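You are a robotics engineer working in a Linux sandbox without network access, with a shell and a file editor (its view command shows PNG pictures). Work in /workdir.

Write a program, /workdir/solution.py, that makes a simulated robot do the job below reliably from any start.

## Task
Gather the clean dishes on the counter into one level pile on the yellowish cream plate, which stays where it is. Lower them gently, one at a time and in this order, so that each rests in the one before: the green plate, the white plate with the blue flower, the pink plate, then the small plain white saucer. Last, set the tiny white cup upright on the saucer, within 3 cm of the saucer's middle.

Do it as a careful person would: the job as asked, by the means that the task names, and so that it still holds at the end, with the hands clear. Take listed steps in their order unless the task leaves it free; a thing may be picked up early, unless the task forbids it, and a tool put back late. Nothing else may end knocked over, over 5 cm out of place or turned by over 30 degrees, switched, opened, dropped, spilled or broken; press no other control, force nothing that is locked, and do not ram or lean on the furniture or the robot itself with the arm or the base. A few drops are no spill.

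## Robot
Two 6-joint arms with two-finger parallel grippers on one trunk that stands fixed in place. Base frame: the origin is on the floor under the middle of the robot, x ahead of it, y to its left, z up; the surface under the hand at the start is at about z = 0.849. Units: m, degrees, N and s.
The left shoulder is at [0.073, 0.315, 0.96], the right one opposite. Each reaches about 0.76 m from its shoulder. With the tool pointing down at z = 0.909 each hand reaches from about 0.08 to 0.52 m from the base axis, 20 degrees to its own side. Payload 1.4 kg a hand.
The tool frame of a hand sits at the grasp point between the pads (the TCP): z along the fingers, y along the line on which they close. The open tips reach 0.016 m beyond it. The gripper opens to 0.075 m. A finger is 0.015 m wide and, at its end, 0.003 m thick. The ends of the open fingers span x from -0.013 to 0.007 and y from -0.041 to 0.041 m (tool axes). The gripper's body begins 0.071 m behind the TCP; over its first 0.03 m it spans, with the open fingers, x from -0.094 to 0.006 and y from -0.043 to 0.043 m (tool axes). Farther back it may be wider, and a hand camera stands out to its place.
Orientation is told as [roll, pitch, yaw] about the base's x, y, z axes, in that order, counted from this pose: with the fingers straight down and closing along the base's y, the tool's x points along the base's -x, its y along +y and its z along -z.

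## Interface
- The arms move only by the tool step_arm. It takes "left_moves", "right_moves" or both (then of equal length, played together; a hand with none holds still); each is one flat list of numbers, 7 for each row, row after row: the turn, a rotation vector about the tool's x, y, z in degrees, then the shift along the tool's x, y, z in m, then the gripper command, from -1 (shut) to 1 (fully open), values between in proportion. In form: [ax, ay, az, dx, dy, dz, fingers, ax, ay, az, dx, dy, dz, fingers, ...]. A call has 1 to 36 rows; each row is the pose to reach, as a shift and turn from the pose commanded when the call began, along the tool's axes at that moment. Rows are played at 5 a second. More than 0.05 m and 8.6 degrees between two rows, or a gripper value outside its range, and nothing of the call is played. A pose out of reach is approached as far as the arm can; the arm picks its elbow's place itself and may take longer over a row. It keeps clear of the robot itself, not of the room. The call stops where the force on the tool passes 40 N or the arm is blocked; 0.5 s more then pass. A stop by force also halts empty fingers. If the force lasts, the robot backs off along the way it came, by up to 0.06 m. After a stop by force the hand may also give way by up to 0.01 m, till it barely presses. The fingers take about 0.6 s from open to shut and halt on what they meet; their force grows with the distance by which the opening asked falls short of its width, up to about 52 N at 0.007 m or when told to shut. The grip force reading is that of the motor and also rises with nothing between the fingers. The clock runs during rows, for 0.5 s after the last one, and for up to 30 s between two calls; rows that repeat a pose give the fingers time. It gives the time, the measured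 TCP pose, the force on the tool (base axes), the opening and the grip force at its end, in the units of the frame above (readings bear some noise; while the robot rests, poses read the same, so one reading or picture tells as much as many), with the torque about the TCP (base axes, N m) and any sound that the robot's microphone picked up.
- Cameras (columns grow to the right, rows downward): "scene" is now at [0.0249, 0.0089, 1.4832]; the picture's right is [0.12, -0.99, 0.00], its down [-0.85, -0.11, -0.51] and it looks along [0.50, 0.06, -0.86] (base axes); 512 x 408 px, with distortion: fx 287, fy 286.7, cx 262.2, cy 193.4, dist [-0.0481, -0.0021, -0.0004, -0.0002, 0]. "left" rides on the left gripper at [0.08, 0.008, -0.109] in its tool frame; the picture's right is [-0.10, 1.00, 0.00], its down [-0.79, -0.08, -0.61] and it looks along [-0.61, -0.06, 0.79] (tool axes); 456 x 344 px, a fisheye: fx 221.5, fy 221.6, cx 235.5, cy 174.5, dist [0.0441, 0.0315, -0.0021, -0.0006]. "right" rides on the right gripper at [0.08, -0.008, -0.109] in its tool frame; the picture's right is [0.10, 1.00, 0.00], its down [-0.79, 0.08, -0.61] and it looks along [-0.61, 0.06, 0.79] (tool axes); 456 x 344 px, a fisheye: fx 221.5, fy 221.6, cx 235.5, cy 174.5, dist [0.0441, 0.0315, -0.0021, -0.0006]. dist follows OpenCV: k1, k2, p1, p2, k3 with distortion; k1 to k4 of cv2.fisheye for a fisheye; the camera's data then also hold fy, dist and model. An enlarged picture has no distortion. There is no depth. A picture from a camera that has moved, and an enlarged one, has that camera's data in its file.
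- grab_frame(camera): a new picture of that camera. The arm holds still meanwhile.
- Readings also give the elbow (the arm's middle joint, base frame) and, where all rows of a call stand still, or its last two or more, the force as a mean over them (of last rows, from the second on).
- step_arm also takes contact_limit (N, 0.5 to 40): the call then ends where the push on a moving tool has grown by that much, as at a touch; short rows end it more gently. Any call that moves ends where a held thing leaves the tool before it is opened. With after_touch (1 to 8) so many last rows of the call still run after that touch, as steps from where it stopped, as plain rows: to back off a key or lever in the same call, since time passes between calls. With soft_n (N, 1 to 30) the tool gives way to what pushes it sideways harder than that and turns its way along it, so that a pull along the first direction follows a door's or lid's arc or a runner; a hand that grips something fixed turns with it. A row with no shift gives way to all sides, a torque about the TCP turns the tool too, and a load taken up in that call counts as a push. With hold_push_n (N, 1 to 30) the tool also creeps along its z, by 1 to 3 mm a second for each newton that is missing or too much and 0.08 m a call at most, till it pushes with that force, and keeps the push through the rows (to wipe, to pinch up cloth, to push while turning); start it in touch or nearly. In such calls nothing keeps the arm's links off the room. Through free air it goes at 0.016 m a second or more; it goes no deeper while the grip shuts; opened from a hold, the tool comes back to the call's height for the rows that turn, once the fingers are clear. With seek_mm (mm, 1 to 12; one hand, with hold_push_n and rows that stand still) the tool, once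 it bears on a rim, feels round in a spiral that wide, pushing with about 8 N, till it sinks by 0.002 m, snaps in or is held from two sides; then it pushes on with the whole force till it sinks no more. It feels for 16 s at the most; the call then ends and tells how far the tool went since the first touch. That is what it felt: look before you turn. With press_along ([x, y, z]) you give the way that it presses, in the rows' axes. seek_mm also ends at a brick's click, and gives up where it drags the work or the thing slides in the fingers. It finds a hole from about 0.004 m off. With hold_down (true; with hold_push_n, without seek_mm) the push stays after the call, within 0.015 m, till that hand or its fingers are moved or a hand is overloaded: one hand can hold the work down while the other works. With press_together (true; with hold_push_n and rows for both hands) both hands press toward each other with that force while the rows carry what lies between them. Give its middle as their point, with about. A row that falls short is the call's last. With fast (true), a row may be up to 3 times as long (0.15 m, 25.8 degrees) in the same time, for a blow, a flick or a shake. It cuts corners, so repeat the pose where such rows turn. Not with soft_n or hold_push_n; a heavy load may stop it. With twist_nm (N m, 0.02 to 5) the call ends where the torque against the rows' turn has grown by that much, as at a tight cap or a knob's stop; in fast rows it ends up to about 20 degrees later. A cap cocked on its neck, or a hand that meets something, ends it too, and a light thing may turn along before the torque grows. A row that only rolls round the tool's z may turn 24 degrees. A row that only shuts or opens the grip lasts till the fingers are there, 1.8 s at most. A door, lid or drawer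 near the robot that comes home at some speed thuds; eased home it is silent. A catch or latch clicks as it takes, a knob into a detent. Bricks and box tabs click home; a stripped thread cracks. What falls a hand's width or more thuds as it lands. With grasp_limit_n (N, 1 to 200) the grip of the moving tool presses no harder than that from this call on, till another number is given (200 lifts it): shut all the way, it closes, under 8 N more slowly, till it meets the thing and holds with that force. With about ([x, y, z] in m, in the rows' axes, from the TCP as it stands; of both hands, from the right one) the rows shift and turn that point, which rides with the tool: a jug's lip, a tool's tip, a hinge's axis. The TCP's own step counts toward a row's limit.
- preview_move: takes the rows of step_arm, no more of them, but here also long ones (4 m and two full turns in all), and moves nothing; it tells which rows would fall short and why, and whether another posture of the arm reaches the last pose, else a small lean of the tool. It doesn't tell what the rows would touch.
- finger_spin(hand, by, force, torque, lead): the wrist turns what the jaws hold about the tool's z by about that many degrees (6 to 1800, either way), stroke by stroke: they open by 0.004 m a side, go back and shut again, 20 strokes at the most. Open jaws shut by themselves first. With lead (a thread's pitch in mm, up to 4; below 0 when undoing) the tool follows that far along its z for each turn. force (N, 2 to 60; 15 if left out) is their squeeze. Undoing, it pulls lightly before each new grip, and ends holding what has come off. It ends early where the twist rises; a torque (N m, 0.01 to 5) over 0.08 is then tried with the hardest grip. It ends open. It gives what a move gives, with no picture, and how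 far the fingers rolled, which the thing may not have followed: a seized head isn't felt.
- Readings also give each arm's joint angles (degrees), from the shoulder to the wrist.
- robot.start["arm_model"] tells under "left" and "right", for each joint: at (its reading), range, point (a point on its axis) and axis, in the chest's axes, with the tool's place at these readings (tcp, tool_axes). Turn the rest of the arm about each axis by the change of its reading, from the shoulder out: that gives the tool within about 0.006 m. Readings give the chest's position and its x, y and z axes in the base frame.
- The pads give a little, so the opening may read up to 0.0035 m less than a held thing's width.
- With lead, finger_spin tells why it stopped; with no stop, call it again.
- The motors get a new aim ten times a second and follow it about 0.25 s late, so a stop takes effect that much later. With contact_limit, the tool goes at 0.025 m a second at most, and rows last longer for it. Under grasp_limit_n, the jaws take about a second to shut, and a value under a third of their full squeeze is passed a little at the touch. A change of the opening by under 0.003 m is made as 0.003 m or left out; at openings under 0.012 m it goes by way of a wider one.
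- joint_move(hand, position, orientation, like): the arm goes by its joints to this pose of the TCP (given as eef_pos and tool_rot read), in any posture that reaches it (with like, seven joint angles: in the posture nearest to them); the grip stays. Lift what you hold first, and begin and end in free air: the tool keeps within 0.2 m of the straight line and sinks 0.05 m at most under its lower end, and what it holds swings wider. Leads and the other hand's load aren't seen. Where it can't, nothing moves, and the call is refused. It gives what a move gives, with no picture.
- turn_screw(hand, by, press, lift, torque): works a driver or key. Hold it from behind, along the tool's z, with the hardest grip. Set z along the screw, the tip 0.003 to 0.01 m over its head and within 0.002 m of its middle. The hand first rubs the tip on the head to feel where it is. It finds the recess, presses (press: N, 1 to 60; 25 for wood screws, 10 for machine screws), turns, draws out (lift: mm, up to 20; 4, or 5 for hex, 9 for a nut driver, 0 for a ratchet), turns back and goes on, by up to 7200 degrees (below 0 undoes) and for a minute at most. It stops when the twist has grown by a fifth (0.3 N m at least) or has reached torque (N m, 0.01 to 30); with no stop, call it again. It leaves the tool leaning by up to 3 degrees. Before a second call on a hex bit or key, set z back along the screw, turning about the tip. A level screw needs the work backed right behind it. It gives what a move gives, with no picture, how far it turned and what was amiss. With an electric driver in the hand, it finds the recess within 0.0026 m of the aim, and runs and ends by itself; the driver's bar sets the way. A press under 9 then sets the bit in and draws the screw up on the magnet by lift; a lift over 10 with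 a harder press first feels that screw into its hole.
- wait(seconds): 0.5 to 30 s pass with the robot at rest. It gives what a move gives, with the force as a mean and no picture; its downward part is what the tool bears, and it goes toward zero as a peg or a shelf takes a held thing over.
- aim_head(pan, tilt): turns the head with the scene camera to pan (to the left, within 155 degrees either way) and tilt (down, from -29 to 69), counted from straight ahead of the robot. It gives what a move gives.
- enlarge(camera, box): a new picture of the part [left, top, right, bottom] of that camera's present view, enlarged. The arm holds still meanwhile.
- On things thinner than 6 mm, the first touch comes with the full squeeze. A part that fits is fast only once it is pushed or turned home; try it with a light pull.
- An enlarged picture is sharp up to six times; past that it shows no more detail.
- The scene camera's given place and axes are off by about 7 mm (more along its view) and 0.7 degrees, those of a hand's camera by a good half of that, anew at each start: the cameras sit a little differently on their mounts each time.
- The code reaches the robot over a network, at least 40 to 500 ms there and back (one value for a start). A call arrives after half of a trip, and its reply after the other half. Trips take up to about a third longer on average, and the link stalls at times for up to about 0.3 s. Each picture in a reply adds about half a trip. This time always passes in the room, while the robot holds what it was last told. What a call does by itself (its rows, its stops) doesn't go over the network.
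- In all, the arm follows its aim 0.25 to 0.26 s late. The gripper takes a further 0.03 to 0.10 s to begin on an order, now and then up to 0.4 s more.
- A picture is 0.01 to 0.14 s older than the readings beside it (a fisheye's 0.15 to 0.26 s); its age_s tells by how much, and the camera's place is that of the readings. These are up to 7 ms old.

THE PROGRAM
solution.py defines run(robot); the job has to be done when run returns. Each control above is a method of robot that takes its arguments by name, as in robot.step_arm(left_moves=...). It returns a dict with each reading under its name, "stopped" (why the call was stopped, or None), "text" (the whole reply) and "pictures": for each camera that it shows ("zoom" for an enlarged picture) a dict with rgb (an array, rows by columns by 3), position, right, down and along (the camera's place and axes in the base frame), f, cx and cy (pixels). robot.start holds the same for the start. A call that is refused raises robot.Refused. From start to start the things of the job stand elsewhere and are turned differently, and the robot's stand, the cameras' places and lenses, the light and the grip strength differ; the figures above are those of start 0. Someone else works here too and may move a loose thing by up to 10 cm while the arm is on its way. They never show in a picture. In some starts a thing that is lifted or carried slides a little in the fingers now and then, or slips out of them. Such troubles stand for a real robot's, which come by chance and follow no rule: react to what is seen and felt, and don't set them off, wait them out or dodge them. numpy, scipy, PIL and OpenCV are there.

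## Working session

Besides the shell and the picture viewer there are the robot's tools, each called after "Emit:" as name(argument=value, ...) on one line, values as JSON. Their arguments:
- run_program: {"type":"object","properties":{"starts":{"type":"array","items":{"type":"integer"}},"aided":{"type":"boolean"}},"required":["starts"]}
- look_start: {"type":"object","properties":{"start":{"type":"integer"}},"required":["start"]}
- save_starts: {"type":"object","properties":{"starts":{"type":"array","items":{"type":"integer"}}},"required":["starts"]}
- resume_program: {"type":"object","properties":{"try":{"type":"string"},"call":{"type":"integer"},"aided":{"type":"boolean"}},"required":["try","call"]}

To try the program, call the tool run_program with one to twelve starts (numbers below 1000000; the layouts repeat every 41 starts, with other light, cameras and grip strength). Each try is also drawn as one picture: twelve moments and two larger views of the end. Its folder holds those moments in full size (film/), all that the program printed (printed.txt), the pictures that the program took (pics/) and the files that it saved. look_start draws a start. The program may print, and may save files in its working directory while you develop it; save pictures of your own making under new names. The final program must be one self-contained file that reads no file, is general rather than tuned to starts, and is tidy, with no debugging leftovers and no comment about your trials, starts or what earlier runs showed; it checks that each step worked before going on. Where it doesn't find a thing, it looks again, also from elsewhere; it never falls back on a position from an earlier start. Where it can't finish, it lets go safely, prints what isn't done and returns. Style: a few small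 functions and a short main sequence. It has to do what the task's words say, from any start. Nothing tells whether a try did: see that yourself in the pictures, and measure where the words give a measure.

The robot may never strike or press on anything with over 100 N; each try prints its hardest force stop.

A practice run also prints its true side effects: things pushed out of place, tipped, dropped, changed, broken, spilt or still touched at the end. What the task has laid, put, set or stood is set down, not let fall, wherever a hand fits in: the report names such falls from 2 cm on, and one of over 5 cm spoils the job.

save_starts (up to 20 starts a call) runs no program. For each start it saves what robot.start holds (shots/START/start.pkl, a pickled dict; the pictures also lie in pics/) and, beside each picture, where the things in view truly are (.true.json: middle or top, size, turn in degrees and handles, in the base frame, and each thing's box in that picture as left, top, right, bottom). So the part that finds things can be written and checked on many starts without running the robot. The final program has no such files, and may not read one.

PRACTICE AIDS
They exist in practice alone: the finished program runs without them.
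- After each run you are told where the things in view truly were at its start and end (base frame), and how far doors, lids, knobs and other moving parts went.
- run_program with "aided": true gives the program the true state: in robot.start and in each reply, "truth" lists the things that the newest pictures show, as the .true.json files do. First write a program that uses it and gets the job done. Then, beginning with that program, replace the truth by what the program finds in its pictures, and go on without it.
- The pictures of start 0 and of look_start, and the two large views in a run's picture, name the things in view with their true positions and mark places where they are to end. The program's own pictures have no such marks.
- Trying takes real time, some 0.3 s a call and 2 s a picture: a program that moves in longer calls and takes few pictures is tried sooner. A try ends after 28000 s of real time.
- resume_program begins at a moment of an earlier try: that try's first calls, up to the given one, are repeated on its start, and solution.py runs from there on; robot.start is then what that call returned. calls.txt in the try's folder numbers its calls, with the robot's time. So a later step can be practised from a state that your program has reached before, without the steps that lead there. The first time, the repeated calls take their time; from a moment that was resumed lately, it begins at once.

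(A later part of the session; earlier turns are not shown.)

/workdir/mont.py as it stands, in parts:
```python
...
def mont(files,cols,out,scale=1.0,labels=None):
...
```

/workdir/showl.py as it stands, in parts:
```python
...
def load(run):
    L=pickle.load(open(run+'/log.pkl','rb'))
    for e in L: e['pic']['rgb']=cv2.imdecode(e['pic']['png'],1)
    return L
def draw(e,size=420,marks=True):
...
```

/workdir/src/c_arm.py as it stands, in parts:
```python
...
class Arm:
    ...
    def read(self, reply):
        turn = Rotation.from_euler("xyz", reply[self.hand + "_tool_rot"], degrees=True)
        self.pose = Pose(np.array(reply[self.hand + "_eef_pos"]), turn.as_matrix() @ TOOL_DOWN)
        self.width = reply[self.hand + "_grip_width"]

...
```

Emit:
run_program(starts=[2,4,8,17,18,19,20,21,22,23,27,30], aided=true)

```text
start 2: the program ran to its end; ended at 249 s after 294 calls; force stops 0; side effects: none; picture: runs/011_start2/film.png
truly, at the start (base frame, m): melamine plate middle [0.458, 0.503, 0.861], turned 29.0 degrees; melamine plate middle [0.489, 0.208, 0.861], turned -5.0 degrees; melamine plate middle [0.484, -0.05, 0.861], turned 18.0 degrees; melamine plate middle [0.529, -0.296, 0.861], turned 177.0 degrees; lime saucer middle [0.694, 0.43, 0.861], turned -1.0 degrees; custard cup middle [0.792, 0.035, 0.861], turned -67.0 degrees; hot water pot switch middle [0.655, -0.492, 0.879], turned to -10.0 degrees (shut -10.0, open 10.0); hot water pot middle [0.73, -0.51, 0.974], turned -90.0 degrees; water jug middle [0.511, -0.714, 0.934], turned 140.0 degrees
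truly, at the end (base frame, m): melamine plate middle [0.489, 0.21, 0.866], turned -6.0 degrees; melamine plate middle [0.489, 0.208, 0.861], turned -5.0 degrees; melamine plate middle [0.489, 0.212, 0.871], turned 28.0 degrees; melamine plate middle [0.487, 0.212, 0.876], turned -177.0 degrees; lime saucer middle [0.494, 0.21, 0.881], turned -14.0 degrees; custard cup middle [0.501, 0.21, 0.884], turned -67.0 degrees; water jug middle [0.511, -0.714, 0.934], turned 140.0 degrees; hot water pot switch middle [0.655, -0.492, 0.879], turned to -10.0 degrees (shut -10.0, open 10.0); mango piece middle [0.494, -0.884, 0.865], turned -90.0 degrees
truly, parts that move: hot water pot switch turns from -10 (shut) to 10 (open) degrees: -10 at the start, -10 to -10 on the way, -10 at the end; hot water pot lid turns from 0 (shut) to 80 (open) degrees: -0 at the start, -0 to -0 on the way, -0 at the end; hot water pump plate slides from 0 (shut) to 22 (open) mm: -0 at the start, -0 to -0 on the way, -0 at the end; narrow cupboard door turns from 0 (shut) to 105 (open) degrees: 0 at the start, 0 to 0 on the way, 0 at the end
                                                                                                                                                                                                                                                                                                                                                                                                                                                                                                                                                                                                                                                                                                                                                                                                                                                                                                                                                                                                                                                                                                                                                                                                                                                                                                               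                                                                                                                                                                                                                                                                                                                                                                                                                                                                                                                                                                                                                                                                                                                                                                                                                                                                                                                                                                                                                                                                                                                                                                     
SUMMARY The saucer: a dish is not where it was || Done: the dishes are piled and the cup stands on the saucer.

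start 4: the program ran to its end; ended at 583 s after 506 calls; force stops 0; side effects: custard cup tipped; picture: runs/011_start4/film.png
truly, at the start (base frame, m): melamine plate middle [0.422, 0.431, 0.861], turned 100.0 degrees; melamine plate middle [0.422, 0.146, 0.861], turned 41.0 degrees; melamine plate middle [0.428, -0.113, 0.861], turned -87.0 degrees; melamine plate middle [0.46, -0.33, 0.861], turned 0.0 degrees; lime saucer middle [0.689, 0.339, 0.861], turned -75.0 degrees; custard cup middle [0.766, 0.091, 0.861], turned 87.0 degrees; hot water pot switch middle [0.605, -0.542, 0.879], turned to -10.0 degrees (shut -10.0, open 10.0)
truly, at the end (base frame, m): melamine plate middle [0.421, 0.145, 0.866], turned 64.0 degrees; melamine plate middle [0.422, 0.146, 0.861], turned 41.0 degrees; melamine plate middle [0.42, 0.147, 0.871], turned -45.0 degrees; melamine plate middle [0.422, 0.145, 0.877], turned 12.0 degrees; lime saucer middle [0.425, 0.145, 0.882], turned -105.0 degrees; custard cup middle [0.756, 0.107, 0.867], turned 88.0 degrees; water jug middle [0.461, -0.764, 0.934], turned 140.0 degrees; hot water pot switch middle [0.605, -0.542, 0.879], turned to -10.0 degrees (shut -10.0, open 10.0)
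truly, parts that move: hot water pot switch turns from -10 (shut) to 10 (open) degrees: -10 at the start, -10 to -10 on the way, -10 at the end; narrow cupboard door turns from 0 (shut) to 105 (open) degrees: 0 at the start, 0 to 0 on the way, 0 at the end
                                                                                                                                                                                                                                                                                                                                                                                                                                                                                                                                                                                                                                                                                                                                                                                                                                                                                                                                                                                                                                                                                                                                                                                                                                                                                                                                                                                                                                                                                                                                                                                                                                                                                                                                                                                                                                                                                                                                                                                                                                                                                                                                                                                                                              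                 
SUMMARY The cup: the fingers did not get hold of it || The cup: it is not to be seen || The cup: it is not to be seen || The cup: it is not to be seen || The cup: it is not to be seen || The cup: it is not to be seen || The cup: it is not to be seen || The cup: it is not to be seen || Not piled: cup (the cup does not rest in the saucer).

start 8: the program ran to its end; ended at 424 s after 484 calls; force stops 0; side effects: none; picture: runs/011_start8/film.png
truly, at the start (base frame, m): melamine plate middle [0.524, 0.39, 0.861], turned 110.0 degrees; melamine plate middle [0.448, 0.137, 0.861], turned -94.0 degrees; melamine plate middle [0.51, -0.1, 0.861], turned 0.0 degrees; melamine plate middle [0.561, -0.317, 0.861], turned -178.0 degrees; lime saucer middle [0.758, 0.168, 0.861], turned -23.0 degrees; custard cup middle [0.8, -0.06, 0.861], turned 2.0 degrees; hot water pot switch middle [0.655, -0.542, 0.879], turned to -10.0 degrees (shut -10.0, open 10.0); hot water pot middle [0.73, -0.56, 0.974], turned -90.0 degrees
truly, at the end (base frame, m): melamine plate middle [0.452, 0.143, 0.866], turned 82.0 degrees; melamine plate middle [0.454, 0.144, 0.861], turned -94.0 degrees; melamine plate middle [0.45, 0.142, 0.871], turned 13.0 degrees; melamine plate middle [0.473, 0.178, 0.884], turned -141.0 degrees; lime saucer middle [0.472, 0.179, 0.889], turned -79.0 degrees; custard cup middle [0.8, -0.06, 0.861], turned 2.0 degrees; water jug middle [0.511, -0.764, 0.934], turned 140.0 degrees; hot water pot switch middle [0.655, -0.542, 0.879], turned to -10.0 degrees (shut -10.0, open 10.0)
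truly, parts that move: hot water pot switch turns from -10 (shut) to 10 (open) degrees: -10 at the start, -10 to -10 on the way, -10 at the end; hot water pot lid turns from 0 (shut) to 80 (open) degrees: -0 at the start, -0 to -0 on the way, -0 at the end; hot water pump plate slides from 0 (shut) to 22 (open) mm: -0 at the start, -0 to -0 on the way, -0 at the end
                                                                                                                                                                                                                                                                                                                                                                                                                                                                                                                                                                                                                                                                                                                                                                                                                                                                                                                                                                                                                                                                                                                                                                                                                                                                                                                                                                                                                                                                                                                                                                                                                                                                                                                                                                                                                                                                                                                                                                                                                                                                                                              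          
SUMMARY The cup: a dish is not where it was || The cup: a dish is not where it was || The cup: a dish is not where it was || rake   [call 315, t 275] || The saucer: the pile is not where it was || slide saucer  [call 424, t 396] || The cup: it found no way there; nothing moved || The cup: no hand reaches it || The cup: no hand reaches it || The cup: no hand reaches it || The cup: no hand reaches it || Not piled: cup (the cup does not rest in the saucer).

start 17: the program ran to its end; ended at 264 s after 270 calls; force stops 0; side effects: none; picture: runs/011_start17/film.png
truly, at the start (base frame, m): melamine plate middle [0.617, 0.413, 0.861], turned -17.0 degrees; melamine plate middle [0.458, 0.094, 0.861], turned -95.0 degrees; melamine plate middle [0.527, -0.139, 0.861], turned -93.0 degrees; melamine plate middle [0.45, -0.434, 0.861], turned 10.0 degrees; lime saucer middle [0.736, 0.162, 0.861], turned -75.0 degrees; custard cup middle [0.793, -0.047, 0.861], turned -156.0 degrees; hot water pot switch middle [0.655, -0.592, 0.879], turned to -10.0 degrees (shut -10.0, open 10.0)
truly, at the end (base frame, m): melamine plate middle [0.456, 0.094, 0.866], turned -41.0 degrees; melamine plate middle [0.458, 0.094, 0.861], turned -95.0 degrees; melamine plate middle [0.455, 0.096, 0.871], turned -80.0 degrees; melamine plate middle [0.455, 0.09, 0.877], turned 45.0 degrees; lime saucer middle [0.457, 0.089, 0.882], turned -80.0 degrees; custard cup middle [0.457, 0.091, 0.886], turned -119.0 degrees; water jug middle [0.511, -0.814, 0.934], turned 140.0 degrees; hot water pot switch middle [0.655, -0.592, 0.879], turned to -10.0 degrees (shut -10.0, open 10.0)
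truly, parts that move: hot water pot switch turns from -10 (shut) to 10 (open) degrees: -10 at the start, -10 to -10 on the way, -10 at the end
                                                                                                                                                                                                                                                                                                                                                                                                                                                                                                                                                                                                                                                                                                                                                                                                                                                                                                                                                                                                                                                                                                                                                                                                                                                                                                                                                                                                                                                                                                                                                                                                                                                                                                                                                                                                                                                                                                                                                                                                                                                                                                                                                                                                                                                                                                                                               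                                                                                                                                                                               
SUMMARY Done: the dishes are piled and the cup stands on the saucer.

start 18: the program ran to its end; ended at 264 s after 269 calls; force stops 0; side effects: none; picture: runs/011_start18/film.png
truly, at the start (base frame, m): melamine plate middle [0.475, 0.362, 0.861], turned 93.0 degrees; melamine plate middle [0.49, 0.11, 0.861], turned 94.0 degrees; melamine plate middle [0.451, -0.119, 0.861], turned 171.0 degrees; melamine plate middle [0.578, -0.377, 0.861], turned -98.0 degrees; lime saucer middle [0.737, 0.236, 0.861], turned 51.0 degrees; custard cup middle [0.71, 0.054, 0.861], turned -37.0 degrees; hot water pot switch middle [0.655, -0.592, 0.879], turned to -10.0 degrees (shut -10.0, open 10.0)
truly, at the end (base frame, m): melamine plate middle [0.488, 0.111, 0.866], turned 94.0 degrees; melamine plate middle [0.49, 0.11, 0.861], turned 94.0 degrees; melamine plate middle [0.488, 0.112, 0.871], turned -168.0 degrees; melamine plate middle [0.489, 0.111, 0.876], turned -34.0 degrees; lime saucer middle [0.492, 0.112, 0.881], turned 38.0 degrees; custard cup middle [0.495, 0.109, 0.884], turned -18.0 degrees; water jug middle [0.511, -0.814, 0.934], turned 140.0 degrees; hot water pot switch middle [0.655, -0.592, 0.879], turned to -10.0 degrees (shut -10.0, open 10.0)
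truly, parts that move: hot water pot switch turns from -10 (shut) to 10 (open) degrees: -10 at the start, -10 to -10 on the way, -10 at the end; hot water pot lid turns from 0 (shut) to 80 (open) degrees: -0 at the start, -0 to -0 on the way, -0 at the end; hot water pump plate slides from 0 (shut) to 22 (open) mm: -0 at the start, -0 to -0 on the way, -0 at the end
                                                                                                                                                                                                                                                                                                                                                                                                                                                                                                                                                                                                                                                                                                                                                                                                                                                                                                                                                                                                                                                                                                                                                                                                                                                                                                                                                                                                                                                                                                                                                                                                                                                                                                                                                                                                                                                                                                                                                                                                                                                                                                              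                                                                                                                                                                                                                                                                                                                                                                                                                
SUMMARY Done: the dishes are piled and the cup stands on the saucer.

start 19: the program ran to its end; ended at 420 s after 404 calls; force stops 0; side effects: custard cup tipped; picture: runs/011_start19/film.png
truly, at the start (base frame, m): melamine plate middle [0.431, 0.412, 0.861], turned 111.0 degrees; melamine plate middle [0.414, 0.166, 0.861], turned -5.0 degrees; melamine plate middle [0.421, -0.093, 0.861], turned 0.0 degrees; melamine plate middle [0.512, -0.338, 0.861], turned 173.0 degrees; lime saucer middle [0.697, 0.331, 0.861], turned 89.0 degrees; custard cup middle [0.797, 0.095, 0.861], turned 80.0 degrees; hot water pot switch middle [0.605, -0.542, 0.879], turned to -10.0 degrees (shut -10.0, open 10.0); hot water pot middle [0.68, -0.56, 0.974], turned -90.0 degrees
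truly, at the end (base frame, m): melamine plate middle [0.411, 0.167, 0.866], turned 77.0 degrees; melamine plate middle [0.414, 0.166, 0.861], turned -5.0 degrees; melamine plate middle [0.41, 0.169, 0.871], turned 49.0 degrees; melamine plate middle [0.41, 0.167, 0.877], turned -176.0 degrees; lime saucer middle [0.412, 0.166, 0.881], turned 36.0 degrees; custard cup middle [0.757, 0.101, 0.867], turned 75.0 degrees; water jug middle [0.461, -0.764, 0.934], turned 140.0 degrees; hot water pot switch middle [0.605, -0.542, 0.879], turned to -10.0 degrees (shut -10.0, open 10.0)
truly, parts that move: hot water pot switch turns from -10 (shut) to 10 (open) degrees: -10 at the start, -10 to -10 on the way, -10 at the end; hot water pot lid turns from 0 (shut) to 80 (open) degrees: -0 at the start, -0 to -0 on the way, -0 at the end; hot water pump plate slides from 0 (shut) to 22 (open) mm: -0 at the start, -0 to -0 on the way, -0 at the end; narrow cupboard door turns from 0 (shut) to 105 (open) degrees: 0 at the start, 0 to 0 on the way, 0 at the end
                                                                                                                                                                                                                                                                                                                                                                                                                                                                                                                                                                                                                                                                                                                                                                                                                                                                                                                                                                                                                                                                                                                                                                                                                                                                                                                                                                                 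                                                                                                                                                                                                                                                                                                                                                                                                                                                                                                                                                                                                                                                                                                                                                                                                                                  
SUMMARY The cup: the fingers did not get hold of it || The cup: it is not to be seen || The cup: no hand reaches it || The cup: a dish is not where it was || The cup: a dish is not where it was || The cup: a dish is not where it was || The cup: a dish is not where it was || The cup: a dish is not where it was || Not piled: cup (the cup does not rest in the saucer).

start 20: the program ran to its end; ended at 293 s after 371 calls; force stops 3, the hardest at 47 N; side effects: none; picture: runs/011_start20/film.png
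truly, at the start (base frame, m): melamine plate middle [0.457, 0.526, 0.861], turned 108.0 degrees; melamine plate middle [0.482, 0.22, 0.861], turned 174.0 degrees; melamine plate middle [0.516, -0.017, 0.861], turned 7.0 degrees; melamine plate middle [0.46, -0.283, 0.861], turned 19.0 degrees; lime saucer middle [0.711, 0.423, 0.861], turned -96.0 degrees; custard cup middle [0.757, 0.203, 0.861], turned -178.0 degrees; hot water pot switch middle [0.655, -0.492, 0.879], turned to -10.0 degrees (shut -10.0, open 10.0)
truly, at the end (base frame, m): melamine plate middle [0.482, 0.222, 0.866], turned 64.0 degrees; melamine plate middle [0.483, 0.22, 0.861], turned 173.0 degrees; melamine plate middle [0.482, 0.22, 0.871], turned -3.0 degrees; melamine plate middle [0.483, 0.22, 0.876], turned 31.0 degrees; lime saucer middle [0.488, 0.219, 0.881], turned -116.0 degrees; custard cup middle [0.488, 0.218, 0.884], turned -170.0 degrees; water jug middle [0.511, -0.714, 0.934], turned 140.0 degrees; hot water pot switch middle [0.655, -0.492, 0.879], turned to -10.0 degrees (shut -10.0, open 10.0); mango piece middle [0.494, -0.884, 0.865], turned -90.0 degrees
truly, parts that move: hot water pot switch turns from -10 (shut) to 10 (open) degrees: -10 at the start, -10 to -10 on the way, -10 at the end; narrow cupboard door turns from 0 (shut) to 105 (open) degrees: 0 at the start, 0 to 0 on the way, 0 at the end; pot cupboard left door turns from 0 (shut) to 105 (open) degrees: 0 at the start, 0 to 0 on the way, 0 at the end
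                                                                                                                                                                                                                                                                                                                                                                                                                                                                                                                                                                                                                                                                                                                                                                                                                                                                                                                                                                                                                                                                                                                                                                                                                                                                                                                                                                                                                                                                                                                                                                                                                                                                                                                                                                                                                                                                                                                                                                                                      
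SUMMARY STOPPED stopped in row 3 (left hand): the force on the tool passed its limit at  || The green plate: stopped in row 3 (left hand): the force on the tool passed its  || STOPPED stopped in row 3 (left hand): the force on the tool passed its limit at  || The green plate: stopped in row 3 (left hand): the force on the tool passed its  || STOPPED stopped in row 9 (left hand): the force on the tool passed its limit at  || The green plate: stopped in row 9 (left hand): the force on the tool passed its  || Done: the dishes are piled and the cup stands on the saucer.

start 21: the program ran to its end; ended at 350 s after 400 calls; force stops 0; side effects: custard cup tipped; picture: runs/011_start21/film.png
truly, at the start (base frame, m): melamine plate middle [0.469, 0.447, 0.861], turned 173.0 degrees; melamine plate middle [0.472, 0.194, 0.861], turned -110.0 degrees; melamine plate middle [0.529, -0.053, 0.861], turned -90.0 degrees; melamine plate middle [0.464, -0.28, 0.861], turned 1.0 degrees; lime saucer middle [0.745, 0.298, 0.861], turned -130.0 degrees; custard cup middle [0.673, 0.099, 0.861], turned -27.0 degrees; hot water pot switch middle [0.655, -0.492, 0.879], turned to -10.0 degrees (shut -10.0, open 10.0)
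truly, at the end (base frame, m): melamine plate middle [0.468, 0.194, 0.866], turned 146.0 degrees; melamine plate middle [0.469, 0.192, 0.861], turned -107.0 degrees; melamine plate middle [0.468, 0.197, 0.871], turned -67.0 degrees; melamine plate middle [0.466, 0.199, 0.876], turned -4.0 degrees; lime saucer middle [0.489, 0.157, 0.887], turned -146.0 degrees; custard cup middle [0.677, 0.097, 0.867], turned -45.0 degrees; water jug middle [0.511, -0.714, 0.934], turned 140.0 degrees; hot water pot switch middle [0.655, -0.492, 0.879], turned to -10.0 degrees (shut -10.0, open 10.0); mango piece middle [0.494, -0.884, 0.865], turned -90.0 degrees
truly, parts that move: hot water pot switch turns from -10 (shut) to 10 (open) degrees: -10 at the start, -10 to -10 on the way, -10 at the end; narrow cupboard door turns from 0 (shut) to 105 (open) degrees: 0 at the start, 0 to 0 on the way, 0 at the end; pot cupboard left door turns from 0 (shut) to 105 (open) degrees: 0 at the start, 0 to 0 on the way, 0 at the end
                                                                                                                                                                                                                                                                                                                                                                                                                                                                                                                                                                                                                                                                                                                                                                                                                                                                                                                                                                                                                                                                                                                                                                                                                                                                                                                                                                                                                       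                                                                                                                                                                                                                                                                                                                                                                                                                                                                                                                  
SUMMARY The cup: the fingers did not get hold of it || The cup: it is not to be seen || STOPPED stopped in row 6 (left hand): the arm was blocked (hand on something out || The cup: stopped in row 6 (left hand): the arm was blocked (hand on something ou || The cup: a dish is not where it was || The cup: a dish is not where it was || STOPPED stopped in row 9 (left hand): the arm was blocked (hand on something out || The cup: stopped in row 9 (left hand): the arm was blocked (hand on something ou || The cup: a dish is not where it was || The cup: a dish is not where it was || Not piled: cup (the cup does not rest in the saucer).

start 22: the program ran to its end; ended at 241 s after 288 calls; force stops 0; side effects: none; picture: runs/011_start22/film.png
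truly, at the start (base frame, m): melamine plate middle [0.42, 0.22, 0.861], turned -2.0 degrees; melamine plate middle [0.431, -0.027, 0.861], turned 0.0 degrees; melamine plate middle [0.459, -0.273, 0.861], turned -13.0 degrees; melamine plate middle [0.403, -0.512, 0.861], turned -83.0 degrees; lime saucer middle [0.699, 0.134, 0.861], turned -57.0 degrees; custard cup middle [0.732, -0.172, 0.861], turned 117.0 degrees
truly, at the end (base frame, m): melamine plate middle [0.432, -0.027, 0.866], turned -27.0 degrees; melamine plate middle [0.431, -0.027, 0.861], turned 1.0 degrees; melamine plate middle [0.433, -0.026, 0.871], turned -20.0 degrees; melamine plate middle [0.428, -0.024, 0.877], turned -34.0 degrees; lime saucer middle [0.434, -0.027, 0.881], turned -83.0 degrees; custard cup middle [0.437, -0.025, 0.885], turned 125.0 degrees; drainer cover middle [0.589, 0.728, 1.071], turned to -0.0 degrees (shut 0.0, open 112.0); hot water pot switch middle [0.605, -0.742, 0.879], turned to -10.0 degrees (shut -10.0, open 10.0); blue dish cloth middle [0.639, 0.718, 1.112], its own corners [[0.509, 0.578, 1.038], [0.795, 0.578, 1.127], [0.795, 0.855, 1.125], [0.51, 0.854, 1.042]], 86% lying open
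truly, parts that move: drainer cover turns from 0 (shut) to 112 (open) degrees: -0 at the start, -0 to -0 on the way, -0 at the end; hot water pot switch turns from -10 (shut) to 10 (open) degrees: -10 at the start, -10 to -10 on the way, -10 at the end; narrow cupboard door turns from 0 (shut) to 105 (open) degrees: 0 at the start, 0 to 0 on the way, 0 at the end; pot cupboard left door turns from 0 (shut) to 105 (open) degrees: 0 at the start, 0 to 0 on the way, 0 at the end
                                                                                                                                                                                                                                                                                                                                                                                                                                                                                                                                                                                                                                                                                                                                                                                                                                                                                                                                                                                                                                                                                                                                                                                                                                                                                                                                                                                                                                                                                                                                                                                                                                                                                                                                                                                                                                                                                                                                                                                             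                                                                                                                                                                                                                                                                                                                                                                                                                                                                                          
SUMMARY slide pink plate  [call 174, t 136] || Done: the dishes are piled and the cup stands on the saucer.

start 23: the program ran to its end; ended at 230 s after 278 calls; force stops 0; side effects: none; picture: runs/011_start23/film.png
truly, at the start (base frame, m): melamine plate middle [0.445, 0.4, 0.861], turned 29.0 degrees; melamine plate middle [0.395, 0.136, 0.861], turned -174.0 degrees; melamine plate middle [0.432, -0.158, 0.861], turned 73.0 degrees; melamine plate middle [0.509, -0.394, 0.861], turned 1.0 degrees; lime saucer middle [0.692, 0.305, 0.861], turned -3.0 degrees; custard cup middle [0.612, 0.047, 0.861], turned -109.0 degrees; hot water pot switch middle [0.605, -0.592, 0.879], turned to -10.0 degrees (shut -10.0, open 10.0); hot water pot middle [0.68, -0.61, 0.974], turned -90.0 degrees
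truly, at the end (base frame, m): melamine plate middle [0.394, 0.137, 0.866], turned 0.0 degrees; melamine plate middle [0.395, 0.136, 0.861], turned -174.0 degrees; melamine plate middle [0.392, 0.137, 0.871], turned 72.0 degrees; melamine plate middle [0.391, 0.137, 0.876], turned 37.0 degrees; lime saucer middle [0.394, 0.135, 0.881], turned -60.0 degrees; custard cup middle [0.394, 0.135, 0.884], turned -102.0 degrees; water jug middle [0.461, -0.814, 0.934], turned 140.0 degrees; hot water pot switch middle [0.605, -0.592, 0.879], turned to -10.0 degrees (shut -10.0, open 10.0); hot water pot middle [0.68, -0.61, 0.974], turned -90.0 degrees
truly, parts that move: hot water pot switch turns from -10 (shut) to 10 (open) degrees: -10 at the start, -10 to -10 on the way, -10 at the end; drainer cover turns from 0 (shut) to 112 (open) degrees: -0 at the start, -0 to -0 on the way, -0 at the end; hot water pot lid turns from 0 (shut) to 80 (open) degrees: -0 at the start, -0 to -0 on the way, -0 at the end; hot water pump plate slides from 0 (shut) to 22 (open) mm: -0 at the start, -0 to -0 on the way, -0 at the end
                                                                                                                                                                                                                                                                                                                                                                                                                                                                                                                                                                                                                                                                                                                                                                                                                                                                                                                                                                                                                                                                                                                                                                                                                                                                                                               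                                                                                                                                                                                                                                                                                                                                                                                                                                                                                                                                                                                                                                                                                                                                                                                                                                                                                                                                                                                                                                                                                                                                                                                                               
SUMMARY Done: the dishes are piled and the cup stands on the saucer.

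start 27: the program ran to its end; ended at 218 s after 264 calls; force stops 0; side effects: none; picture: runs/011_start27/film.png
truly, at the start (base frame, m): melamine plate middle [0.562, 0.446, 0.861], turned 163.0 degrees; melamine plate middle [0.491, 0.145, 0.861], turned -103.0 degrees; melamine plate middle [0.456, -0.111, 0.861], turned 4.0 degrees; melamine plate middle [0.473, -0.445, 0.861], turned 175.0 degrees; lime saucer middle [0.713, 0.169, 0.861], turned -170.0 degrees; custard cup middle [0.799, -0.053, 0.861], turned 9.0 degrees; hot water pot switch middle [0.655, -0.592, 0.879], turned to -10.0 degrees (shut -10.0, open 10.0)
truly, at the end (base frame, m): melamine plate middle [0.491, 0.147, 0.866], turned 130.0 degrees; melamine plate middle [0.492, 0.145, 0.861], turned -103.0 degrees; melamine plate middle [0.492, 0.146, 0.871], turned 28.0 degrees; melamine plate middle [0.492, 0.149, 0.877], turned -149.0 degrees; lime saucer middle [0.493, 0.146, 0.881], turned 173.0 degrees; custard cup middle [0.494, 0.144, 0.885], turned 19.0 degrees; water jug middle [0.511, -0.814, 0.934], turned 140.0 degrees; hot water pot switch middle [0.655, -0.592, 0.879], turned to -10.0 degrees (shut -10.0, open 10.0)
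truly, parts that move: hot water pot switch turns from -10 (shut) to 10 (open) degrees: -10 at the start, -10 to -10 on the way, -10 at the end; hot water pot lid turns from 0 (shut) to 80 (open) degrees: -0 at the start, -0 to -0 on the way, -0 at the end
                                                                                                                                                                                                                                                                                                                                                                                                                                                                                                                                                                                                                                                                                                                                                                                                                                                                                                                                                                                                                                                                                                                                                                                                                                                                                                                                                                                                                                                                                                                                                                                                                                                                                                                                                                                                                                                                                                                                                                                                                                                                                                                                                                                                                              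                                                                                                                                                                                                                                                                                                
SUMMARY Done: the dishes are piled and the cup stands on the saucer.

start 30: the program ran to its end; ended at 328 s after 391 calls; force stops 8, the hardest at 40 N; side effects: custard cup tipped; picture: runs/011_start30/film.png
truly, at the start (base frame, m): melamine plate middle [0.543, 0.371, 0.861], turned 87.0 degrees; melamine plate middle [0.515, 0.143, 0.861], turned -172.0 degrees; melamine plate middle [0.512, -0.109, 0.861], turned 2.0 degrees; melamine plate middle [0.521, -0.344, 0.861], turned 91.0 degrees; lime saucer middle [0.838, 0.251, 0.861], turned 158.0 degrees; custard cup middle [0.674, -0.003, 0.861], turned -158.0 degrees; hot water pot switch middle [0.705, -0.542, 0.879], turned to -10.0 degrees (shut -10.0, open 10.0)
truly, at the end (base frame, m): melamine plate middle [0.52, 0.14, 0.866], turned 76.0 degrees; melamine plate middle [0.522, 0.138, 0.861], turned -172.0 degrees; melamine plate middle [0.514, 0.143, 0.872], turned 21.0 degrees; melamine plate middle [0.513, 0.144, 0.877], turned 124.0 degrees; lime saucer middle [0.524, 0.132, 0.881], turned 133.0 degrees; custard cup middle [0.648, 0.032, 0.867], turned -112.0 degrees; water jug middle [0.561, -0.764, 0.934], turned 140.0 degrees
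truly, parts that move: hot water pot switch turns from -10 (shut) to 10 (open) degrees: -10 at the start, -10 to -10 on the way, -10 at the end; narrow cupboard door turns from 0 (shut) to 105 (open) degrees: 0 at the start, 0 to 0 on the way, 0 at the end; pot cupboard left door turns from 0 (shut) to 105 (open) degrees: 0 at the start, 0 to 0 on the way, 0 at the end
                                                                                                                                                                                                                                                                                                                                                                                                                                                                                                                                                                                                                                                                                                                                                                                                                                                                                                                                                                                                                                                                                                                                                                                                                                                                                                         
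SUMMARY The cup: the fingers did not get hold of it || The cup: the fingers did not get hold of it || The cup: a dish is not where it was || STOPPED stopped in row 1 (left hand): the force on the tool passed its limit at  || STOPPED stopped in row 2 (left hand): the force on the tool passed its limit at  || The cup: stopped in row 2 (left hand): the force on the tool passed its limit at || STOPPED stopped in row 1 (left hand): the force on the tool passed its limit at  || STOPPED stopped in row 2 (left hand): the force on the tool passed its limit at  || The cup: stopped in row 2 (left hand): the force on the tool passed its limit at || STOPPED stopped in row 1 (left hand): the force on the tool passed its limit at  || STOPPED stopped in row 2 (left hand): the force on the tool passed its limit at  || The cup: stopped in row 2 (left hand): the force on the tool passed its limit at || STOPPED stopped in row 1 (left hand): the force on the tool passed its limit at  || STOPPED stopped in row 2 (left hand): the force on the tool passed its limit at  || The cup: stopped in row 2 (left hand): the force on the tool passed its limit at || The cup: a dish is not where it was || Not piled: cup (the cup does not rest in the saucer).
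```

```bash
cd /workdir
for s in 4 19 21 30; do echo "== $s"; grep -v '^ *$' runs/011_start$s/printed.txt | cut -c1-190 | grep -m1 -A17 "^plan cup"; done
```

```text
== 4
plan cup  [call 230, t 256]
    ('left', Pinch(way=-30, pitch=36, side=1), Pinch(way=-30, pitch=57, side=1))
pick cup  [call 231, t 256]
   #81 find r24 H at [766.6  88.7 880.4] n [-2.3 -1.7] d [-2.9 -5.7  6.2] seen 0.84 x1  T: cus 766 91 861 t0
      left at [717.8 116.3 899.1] err [ 0.1  0.6 -3.2] pitch 34.9 w 0.0220 F [ 4. -1.  0.]
   #82 find r24 H at [764.2  84.4 881. ] n [-2.1 -1.7] d [-2.4 -4.3  0.6] seen 0.85 x1  T: cus 766 91 861 t0
      left at [715.4 114.  898. ] err [-1.1  0.4 -4.5] pitch 35.4 w 0.0220 F [ 0. -0. -2.]
      left at [746.9  98.2 899.3] err [ 4.3 -1.4 17.3] pitch 32.7 w 0.0217 F [-9.  2.  2.]
   #83 peek before fingers T: cus 766 91 861 t0
      fingers 0.000 -> 0.0000 at [745.1  98.8 888.1] [call 248]
   #84 peek after fingers T: cus 766 91 861 t0
back_off   [call 249, t 287]
   #85 peek before fingers T: cus 766 91 861 t0
      fingers 0.018 -> 0.0180 at [746.2  98.  891.7] [call 251]
   #86 peek after fingers T: cus 765 92 865 t20
The cup: the fingers did not get hold of it
shortfall cup saucer  [call 256, t 300]
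   #87 find r24 S NONE near [769.  94. 874.] best 0.34 x121 dt 0.012  T: cus 756 107 867 t62
== 19
plan cup  [call 233, t 226]
    ('left', Pinch(way=-10, pitch=31, side=-1), Pinch(way=-15, pitch=57, side=-1))
pick cup  [call 234, t 226]
   #81 find r24 H at [798.7  93.1 888.1] n [-2.1  3.4] d [16.5 -4.  12.1] seen 0.98 x6  T: cus 797 95 861 t0
      left at [741.2 104.2 904.5] err [ 0.8 -0.1 -0.5] pitch 28.3 w 0.0219 F [-2.  1.  1.]
   #82 find r24 H at [798.   98.1 886.6] n [-2.3  3.7] d [-0.7  5.  -1.5] seen 0.83 x1  T: cus 797 95 861 t0
      left at [738.8 107.7 897.5] err [-1.3  0.9 -6.8] pitch 29.2 w 0.0219 F [ 0. -0. -2.]
      left at [776.2  99.9 905.2] err [ 5.1 -0.5 18. ] pitch 26.0 w 0.0217 F [-11.   2.   2.]
   #83 peek before fingers T: cus 800 94 861 t0
      fingers 0.000 -> 0.0000 at [775.5 100.1 901.5] [call 251]
   #84 peek after fingers T: cus 800 94 861 t0
back_off   [call 252, t 251]
   #85 peek before fingers T: cus 800 94 861 t0
      fingers 0.018 -> 0.0180 at [774.7  99.8 897.7] [call 254]
   #86 peek after fingers T: cus 801 93 866 t27
The cup: the fingers did not get hold of it
shortfall cup saucer  [call 259, t 262]
   #87 find r24 S NONE near [782.  97. 876.] best 1.00 x121 dt 0.010  T: cus 757 101 867 t62
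== 21
plan cup  [call 226, t 174]
    ('left', Pinch(way=-20, pitch=55, side=1), Pinch(way=-20, pitch=57, side=1))
pick cup  [call 227, t 174]
   #81 find r24 H at [676.   98.6 875.6] n [-1.2 -0.7] d [ 5.3 -3.9  1.3] seen 0.96 x1  T: cus 673 99 861 t0
      left at [638.1 113.  906. ] err [ 2.   0.5 -1.3] pitch 53.9 w 0.0217 F [ 3. -1.  1.]
   #82 find r24 H at [674.2  94.1 876.6] n [-1. -1.] d [-1.8 -4.6  1. ] seen 0.93 x1  T: cus 673 99 861 t0
      left at [633.1 110.6 903. ] err [-2.1  0.3 -4.8] pitch 54.9 w 0.0217 F [ 7. -3. -0.]
      left at [655.  103.7 877.1] err [-0.2  0.1 -1.6] pitch 54.2 w 0.0217 F [-7.  3. -0.]
   #83 peek before fingers T: cus 676 97 867 t62
      fingers 0.000 -> 0.0000 at [655.  103.5 876.9] [call 244]
   #84 peek after fingers T: cus 677 97 867 t62
back_off   [call 245, t 195]
   #85 peek before fingers T: cus 677 97 867 t62
      fingers 0.018 -> 0.0180 at [655.  102.8 877.6] [call 247]
   #86 peek after fingers T: cus 677 97 867 t62
The cup: the fingers did not get hold of it
shortfall cup saucer  [call 252, t 206]
   #87 find r24 S NONE near [671. 103. 874.] best 1.00 x121 dt 0.015  T: cus 677 97 867 t62
== 30
plan cup  [call 229, t 175]
    ('left', Pinch(way=-30, pitch=48, side=1), Pinch(way=-30, pitch=57, side=1))
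pick cup  [call 230, t 175]
   #81 find r24 H at [674.4 -19.2 898. ] n [-4.8  1.9] d [16.6 -9.  24. ] seen 0.90 x23  T: cus 674 -3 861 t0
      left at [633.7   4.5 923.9] err [ 2.3 -0.7  0.7] pitch 42.6 w 0.0216 F [-2.  1. -0.]
   #82 find r24 H at [673.1 -17.1 896.8] n [-5.   1.5] d [-1.4  2.1 -1.2] seen 0.89 x1  T: cus 674 -3 861 t0
      left at [628.9   7.9 913.6] err [-1.8  1.6 -9. ] pitch 43.9 w 0.0216 F [ 4. -3. -3.]
      left at [658.1  -8.9 911.3] err [ 4.4 -2.3 13.2] pitch 41.2 w 0.0216 F [-14.   8.   1.]
   #83 peek before fingers T: cus 674 -3 861 t0
      fingers 0.000 -> 0.0000 at [658.5  -9.2 911. ] [call 247]
   #84 peek after fingers T: cus 674 -3 861 t0
back_off   [call 248, t 195]
   #85 peek before fingers T: cus 674 -3 861 t0
      fingers 0.018 -> 0.0180 at [657.6  -8.6 907.3] [call 250]
   #86 peek after fingers T: cus 672 -3 863 t7
The cup: the fingers did not get hold of it
shortfall cup saucer  [call 255, t 205]
   #87 find r24 S at [640.8   6.  874.9] n [ 0.2 -0.1] d [-17.   16.2   0.9] seen 0.91 x5 dt 0.015  T: cus 658 13 861 t0
```

```bash
cd /workdir && cat showl.py; grep -v '^ *$' runs/011_start8/printed.txt | cut -c1-190 | grep -m1 -A75 "^plan cup" | grep -v "^   #.* S at.*dt"
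```

```text
import sys,pickle,cv2,numpy as np
sys.path.insert(0,'/workdir')
from mont import mont
src=open('src/a_head.py').read()+open('src/b_vision.py').read()
exec(src)
def load(run):
    L=pickle.load(open(run+'/log.pkl','rb'))
    for e in L: e['pic']['rgb']=cv2.imdecode(e['pic']['png'],1)
    return L
def draw(e,size=420,marks=True):
    v=View(e['pic']); v.position=np.array(e['pos']); v.axes=e.get('axes',v.axes)
    im=e['pic']['rgb'][...,::-1].copy(); s=size/max(im.shape[:2])
    im=cv2.resize(im,None,fx=s,fy=s,interpolation=cv2.INTER_CUBIC if s>1 else cv2.INTER_AREA)
    if marks:
      for key,col in (('guess',(255,0,0)),('out',(0,0,255))):
        if key in e:
            for p in v.project(Rim(*e[key]).points(48)): cv2.circle(im,tuple(int(q) for q in (p+.5)*s-.5),1,col,-1)
    return im
if __name__=='__main__':
    L=load(sys.argv[1]); ids=eval(sys.argv[2]); size=int(sys.argv[3]) if len(sys.argv)>3 else 420; cols=int(sys.argv[4]) if len(sys.argv)>4 else 3
    mont([draw(L[i],size) for i in ids],cols,'v/log.png',1,['#%d %s %.2f'%(i,L[i]['step'],L[i].get('seen',0)) for i in ids])
plan cup  [call 230, t 187]
    ('right', Pinch(way=15, pitch=21, side=1), Pinch(way=40, pitch=57, side=1))
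pick cup  [call 231, t 187]
   #81 find r24 H at [812.8 -63.1 835.6] n [5.6 3.4] d [ 13.4  -3.8 -39.8] seen 0.98 x29  T: cus 800 -60 861 t0
      right at [752.6 -79.3 852. ] err [-0.2 -0.6 -2.9] pitch 27.5 w 0.0218 F [-4. -1.  0.]
   #82 find r24 H NONE near [813. -63. 836.] best 0.97 x1  T: cus 800 -60 861 t0
back_off   [call 241, t 200]
   #83 peek before fingers T: cus 800 -60 861 t0
      fingers 0.018 -> 0.0179 at [753.  -79.3 852.2] [call 243]
   #84 peek after fingers T: cus 800 -60 861 t0
The cup: a dish is not where it was
shortfall cup saucer  [call 248, t 210]
    SHIFT [-344.9  202.7    0. ]
plan cup  [call 252, t 210]
    ('right', Pinch(way=15, pitch=21, side=1), Pinch(way=40, pitch=57, side=1))
pick cup  [call 253, t 210]
   #87 find r24 H at [812.8 -62.8 836. ] n [5.6 3.4] d [ 13.5  -3.6 -39.5] seen 0.99 x29  T: cus 800 -60 861 t0
      right at [751.6 -78.5 849.4] err [-1.2 -0.2 -5.9] pitch 27.9 w 0.0218 F [-6. -2. -1.]
   #88 find r24 H NONE near [813. -63. 836.] best 0.88 x1  T: cus 800 -60 861 t0
back_off   [call 263, t 223]
   #89 peek before fingers T: cus 800 -60 861 t0
      fingers 0.018 -> 0.0179 at [752.3 -79.8 850.3] [call 265]
   #90 peek after fingers T: cus 800 -60 861 t0
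The cup: a dish is not where it was
shortfall cup saucer  [call 270, t 233]
    SHIFT [-345.   202.7    0. ]
plan cup  [call 274, t 233]
    ('right', Pinch(way=15, pitch=21, side=1), Pinch(way=40, pitch=57, side=1))
pick cup  [call 275, t 233]
   #93 find r24 H at [813.1 -62.9 835.6] n [5.5 3.4] d [ 13.7  -3.7 -39.8] seen 1.00 x29  T: cus 800 -60 861 t0
      right at [752.8 -79.1 852.1] err [-0.2 -0.6 -2.6] pitch 27.3 w 0.0218 F [-4. -1.  1.]
   #94 find r24 H NONE near [813. -63. 836.] best 0.97 x1  T: cus 800 -60 861 t0
back_off   [call 285, t 246]
   #95 peek before fingers T: cus 800 -60 861 t0
      fingers 0.018 -> 0.0179 at [752.6 -79.2 851.1] [call 287]
   #96 peek after fingers T: cus 800 -60 861 t0
The cup: a dish is not where it was
shortfall cup saucer  [call 292, t 256]
    SHIFT [-345.   202.7    0. ]
plan saucer  [call 296, t 256]
    ('right', Pinch(way=55, pitch=38, side=-1), Pinch(way=60, pitch=30, side=-1))
pick saucer  [call 297, t 256]
   #99 find r72 H at [469.4 130.3 857.7] n [1.4 4.2] d [ 15.  -13.1 -35.2] seen 1.00 x9  T: lim 453 143 882 t2 | mel 450 143 877 t2 | mel 448 136 871 t0 | mel 446 136 866 t1 | mel 448 137 86
      right at [412.2  49.3 888.9] err [0.9 0.9 1. ] pitch 42.0 w 0.0300 F [-2. -2. -0.]
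   #100 find r72 H at [469.  136.2 860.9] n [1.7 4. ] d [-0.3  5.9  3.2] seen 0.84 x1  T: lim 453 143 882 t2 | mel 450 143 877 t2 | mel 448 136 871 t0 | mel 446 136 866 t1 | mel 448 137 861 
      right at [411.9  52.4 890.9] err [0.8 1.1 1.4] pitch 42.1 w 0.0300 F [-0. -2.  1.]
      right at [431.   77.6 870.9] err [1.5 0.8 2.8] pitch 41.8 w 0.0300 F [-4. -4.  2.]
   #101 peek before fingers T: lim 465 156 886 t7 | mel 462 157 881 t7 | mel 452 142 871 t3 | mel 449 139 866 t1 | mel 448 137 861 t0
      fingers 0.000 -> 0.0025 at [437.8  86.4 882.8] [call 314]
   #102 peek after fingers T: lim 476 169 892 t3 | mel 473 170 887 t3 | mel 460 152 879 t7 | mel 457 148 874 t8 | mel 455 145 869 t8
rake   [call 315, t 275]
back_off   [call 317, t 278]
carry   [call 317, t 278]
      right at [ 363.7 -199.9 1078.2] err [-1.1 -0.4 -2.3] pitch 9.7 w 0.0024 F [-0. -1. -7.]
      right at [437.6  86.4 941.4] err [-0.2  0.  -1.4] pitch 38.8 w 0.0024 F [0. 0. 0.]
      right at [442.6  92.3 889.8] err [5.  5.9 7. ] pitch 36.2 w 0.0024 F [1. 2. 0.]
   #103 peek before fingers T: lim 480 123 909 t16 | mel 475 180 893 t3 | mel 450 142 871 t2 | mel 452 143 866 t1 | mel 454 144 861 t0
      fingers 0.020 -> 0.0204 at [441.3  91.1 888. ] [call 326]
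   #104 peek after fingers T: lim 482 125 907 t21 | mel 475 179 889 t2 | mel 450 142 871 t2 | mel 452 143 866 t1 | mel 454 144 861 t0
stack   [call 331, t 302]
shortfall saucer pink plate  [call 333, t 302]
    SHIFT [-1.2 57.9 -0. ]
plan saucer  [call 337, t 302]
    ('right', Pinch(way=85, pitch=33, side=1), Pinch(way=45, pitch=30, side=1))
pick saucer  [call 338, t 302]
   #108 find r72 H at [482.2 112.7 881.5] n [1.1 5.8] d [  4.6  -6.2 -18.6] seen 0.94 x4  T: lim 477 118 889 t4 | mel 474 177 886 t11 | mel 450 142 871 t2 | mel 452 143 866 t1 | mel 454 144 
      right at [473.1   7.1 898.2] err [-0.  -0.1 -2.7] pitch 39.2 w 0.0304 F [-2. -1. -0.]
```

```bash
cd /workdir && cat > t_cupshots.py <<'EOF'
import sys
sys.argv=sys.argv
exec(open('showl.py').read().split("if __name__")[0])
ims=[];lab=[]
for run,ids in eval(sys.argv[1]):
    L=load('runs/'+run)
    for i in ids:
        e=L[i]; im=draw(e,456)
        if e['pic'].get('model')=='fisheye': im=cv2.resize(im[70:270,130:340],None,fx=1.5,fy=1.5,interpolation=cv2.INTER_CUBIC)
        else: im=draw(e,315)
        ims.append(im); lab.append('%s #%d %s'%(run[4:],i,e['step']))
mont(ims,4,'v/log.png',1,lab)
EOF
python3 t_cupshots.py "[('011_start4',[82,83,84,86]),('011_start19',[82,83,84,86]),('011_start21',[82,83,84,86]),('011_start30',[82,83,84,86])]"
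```

```text
(no output)
```

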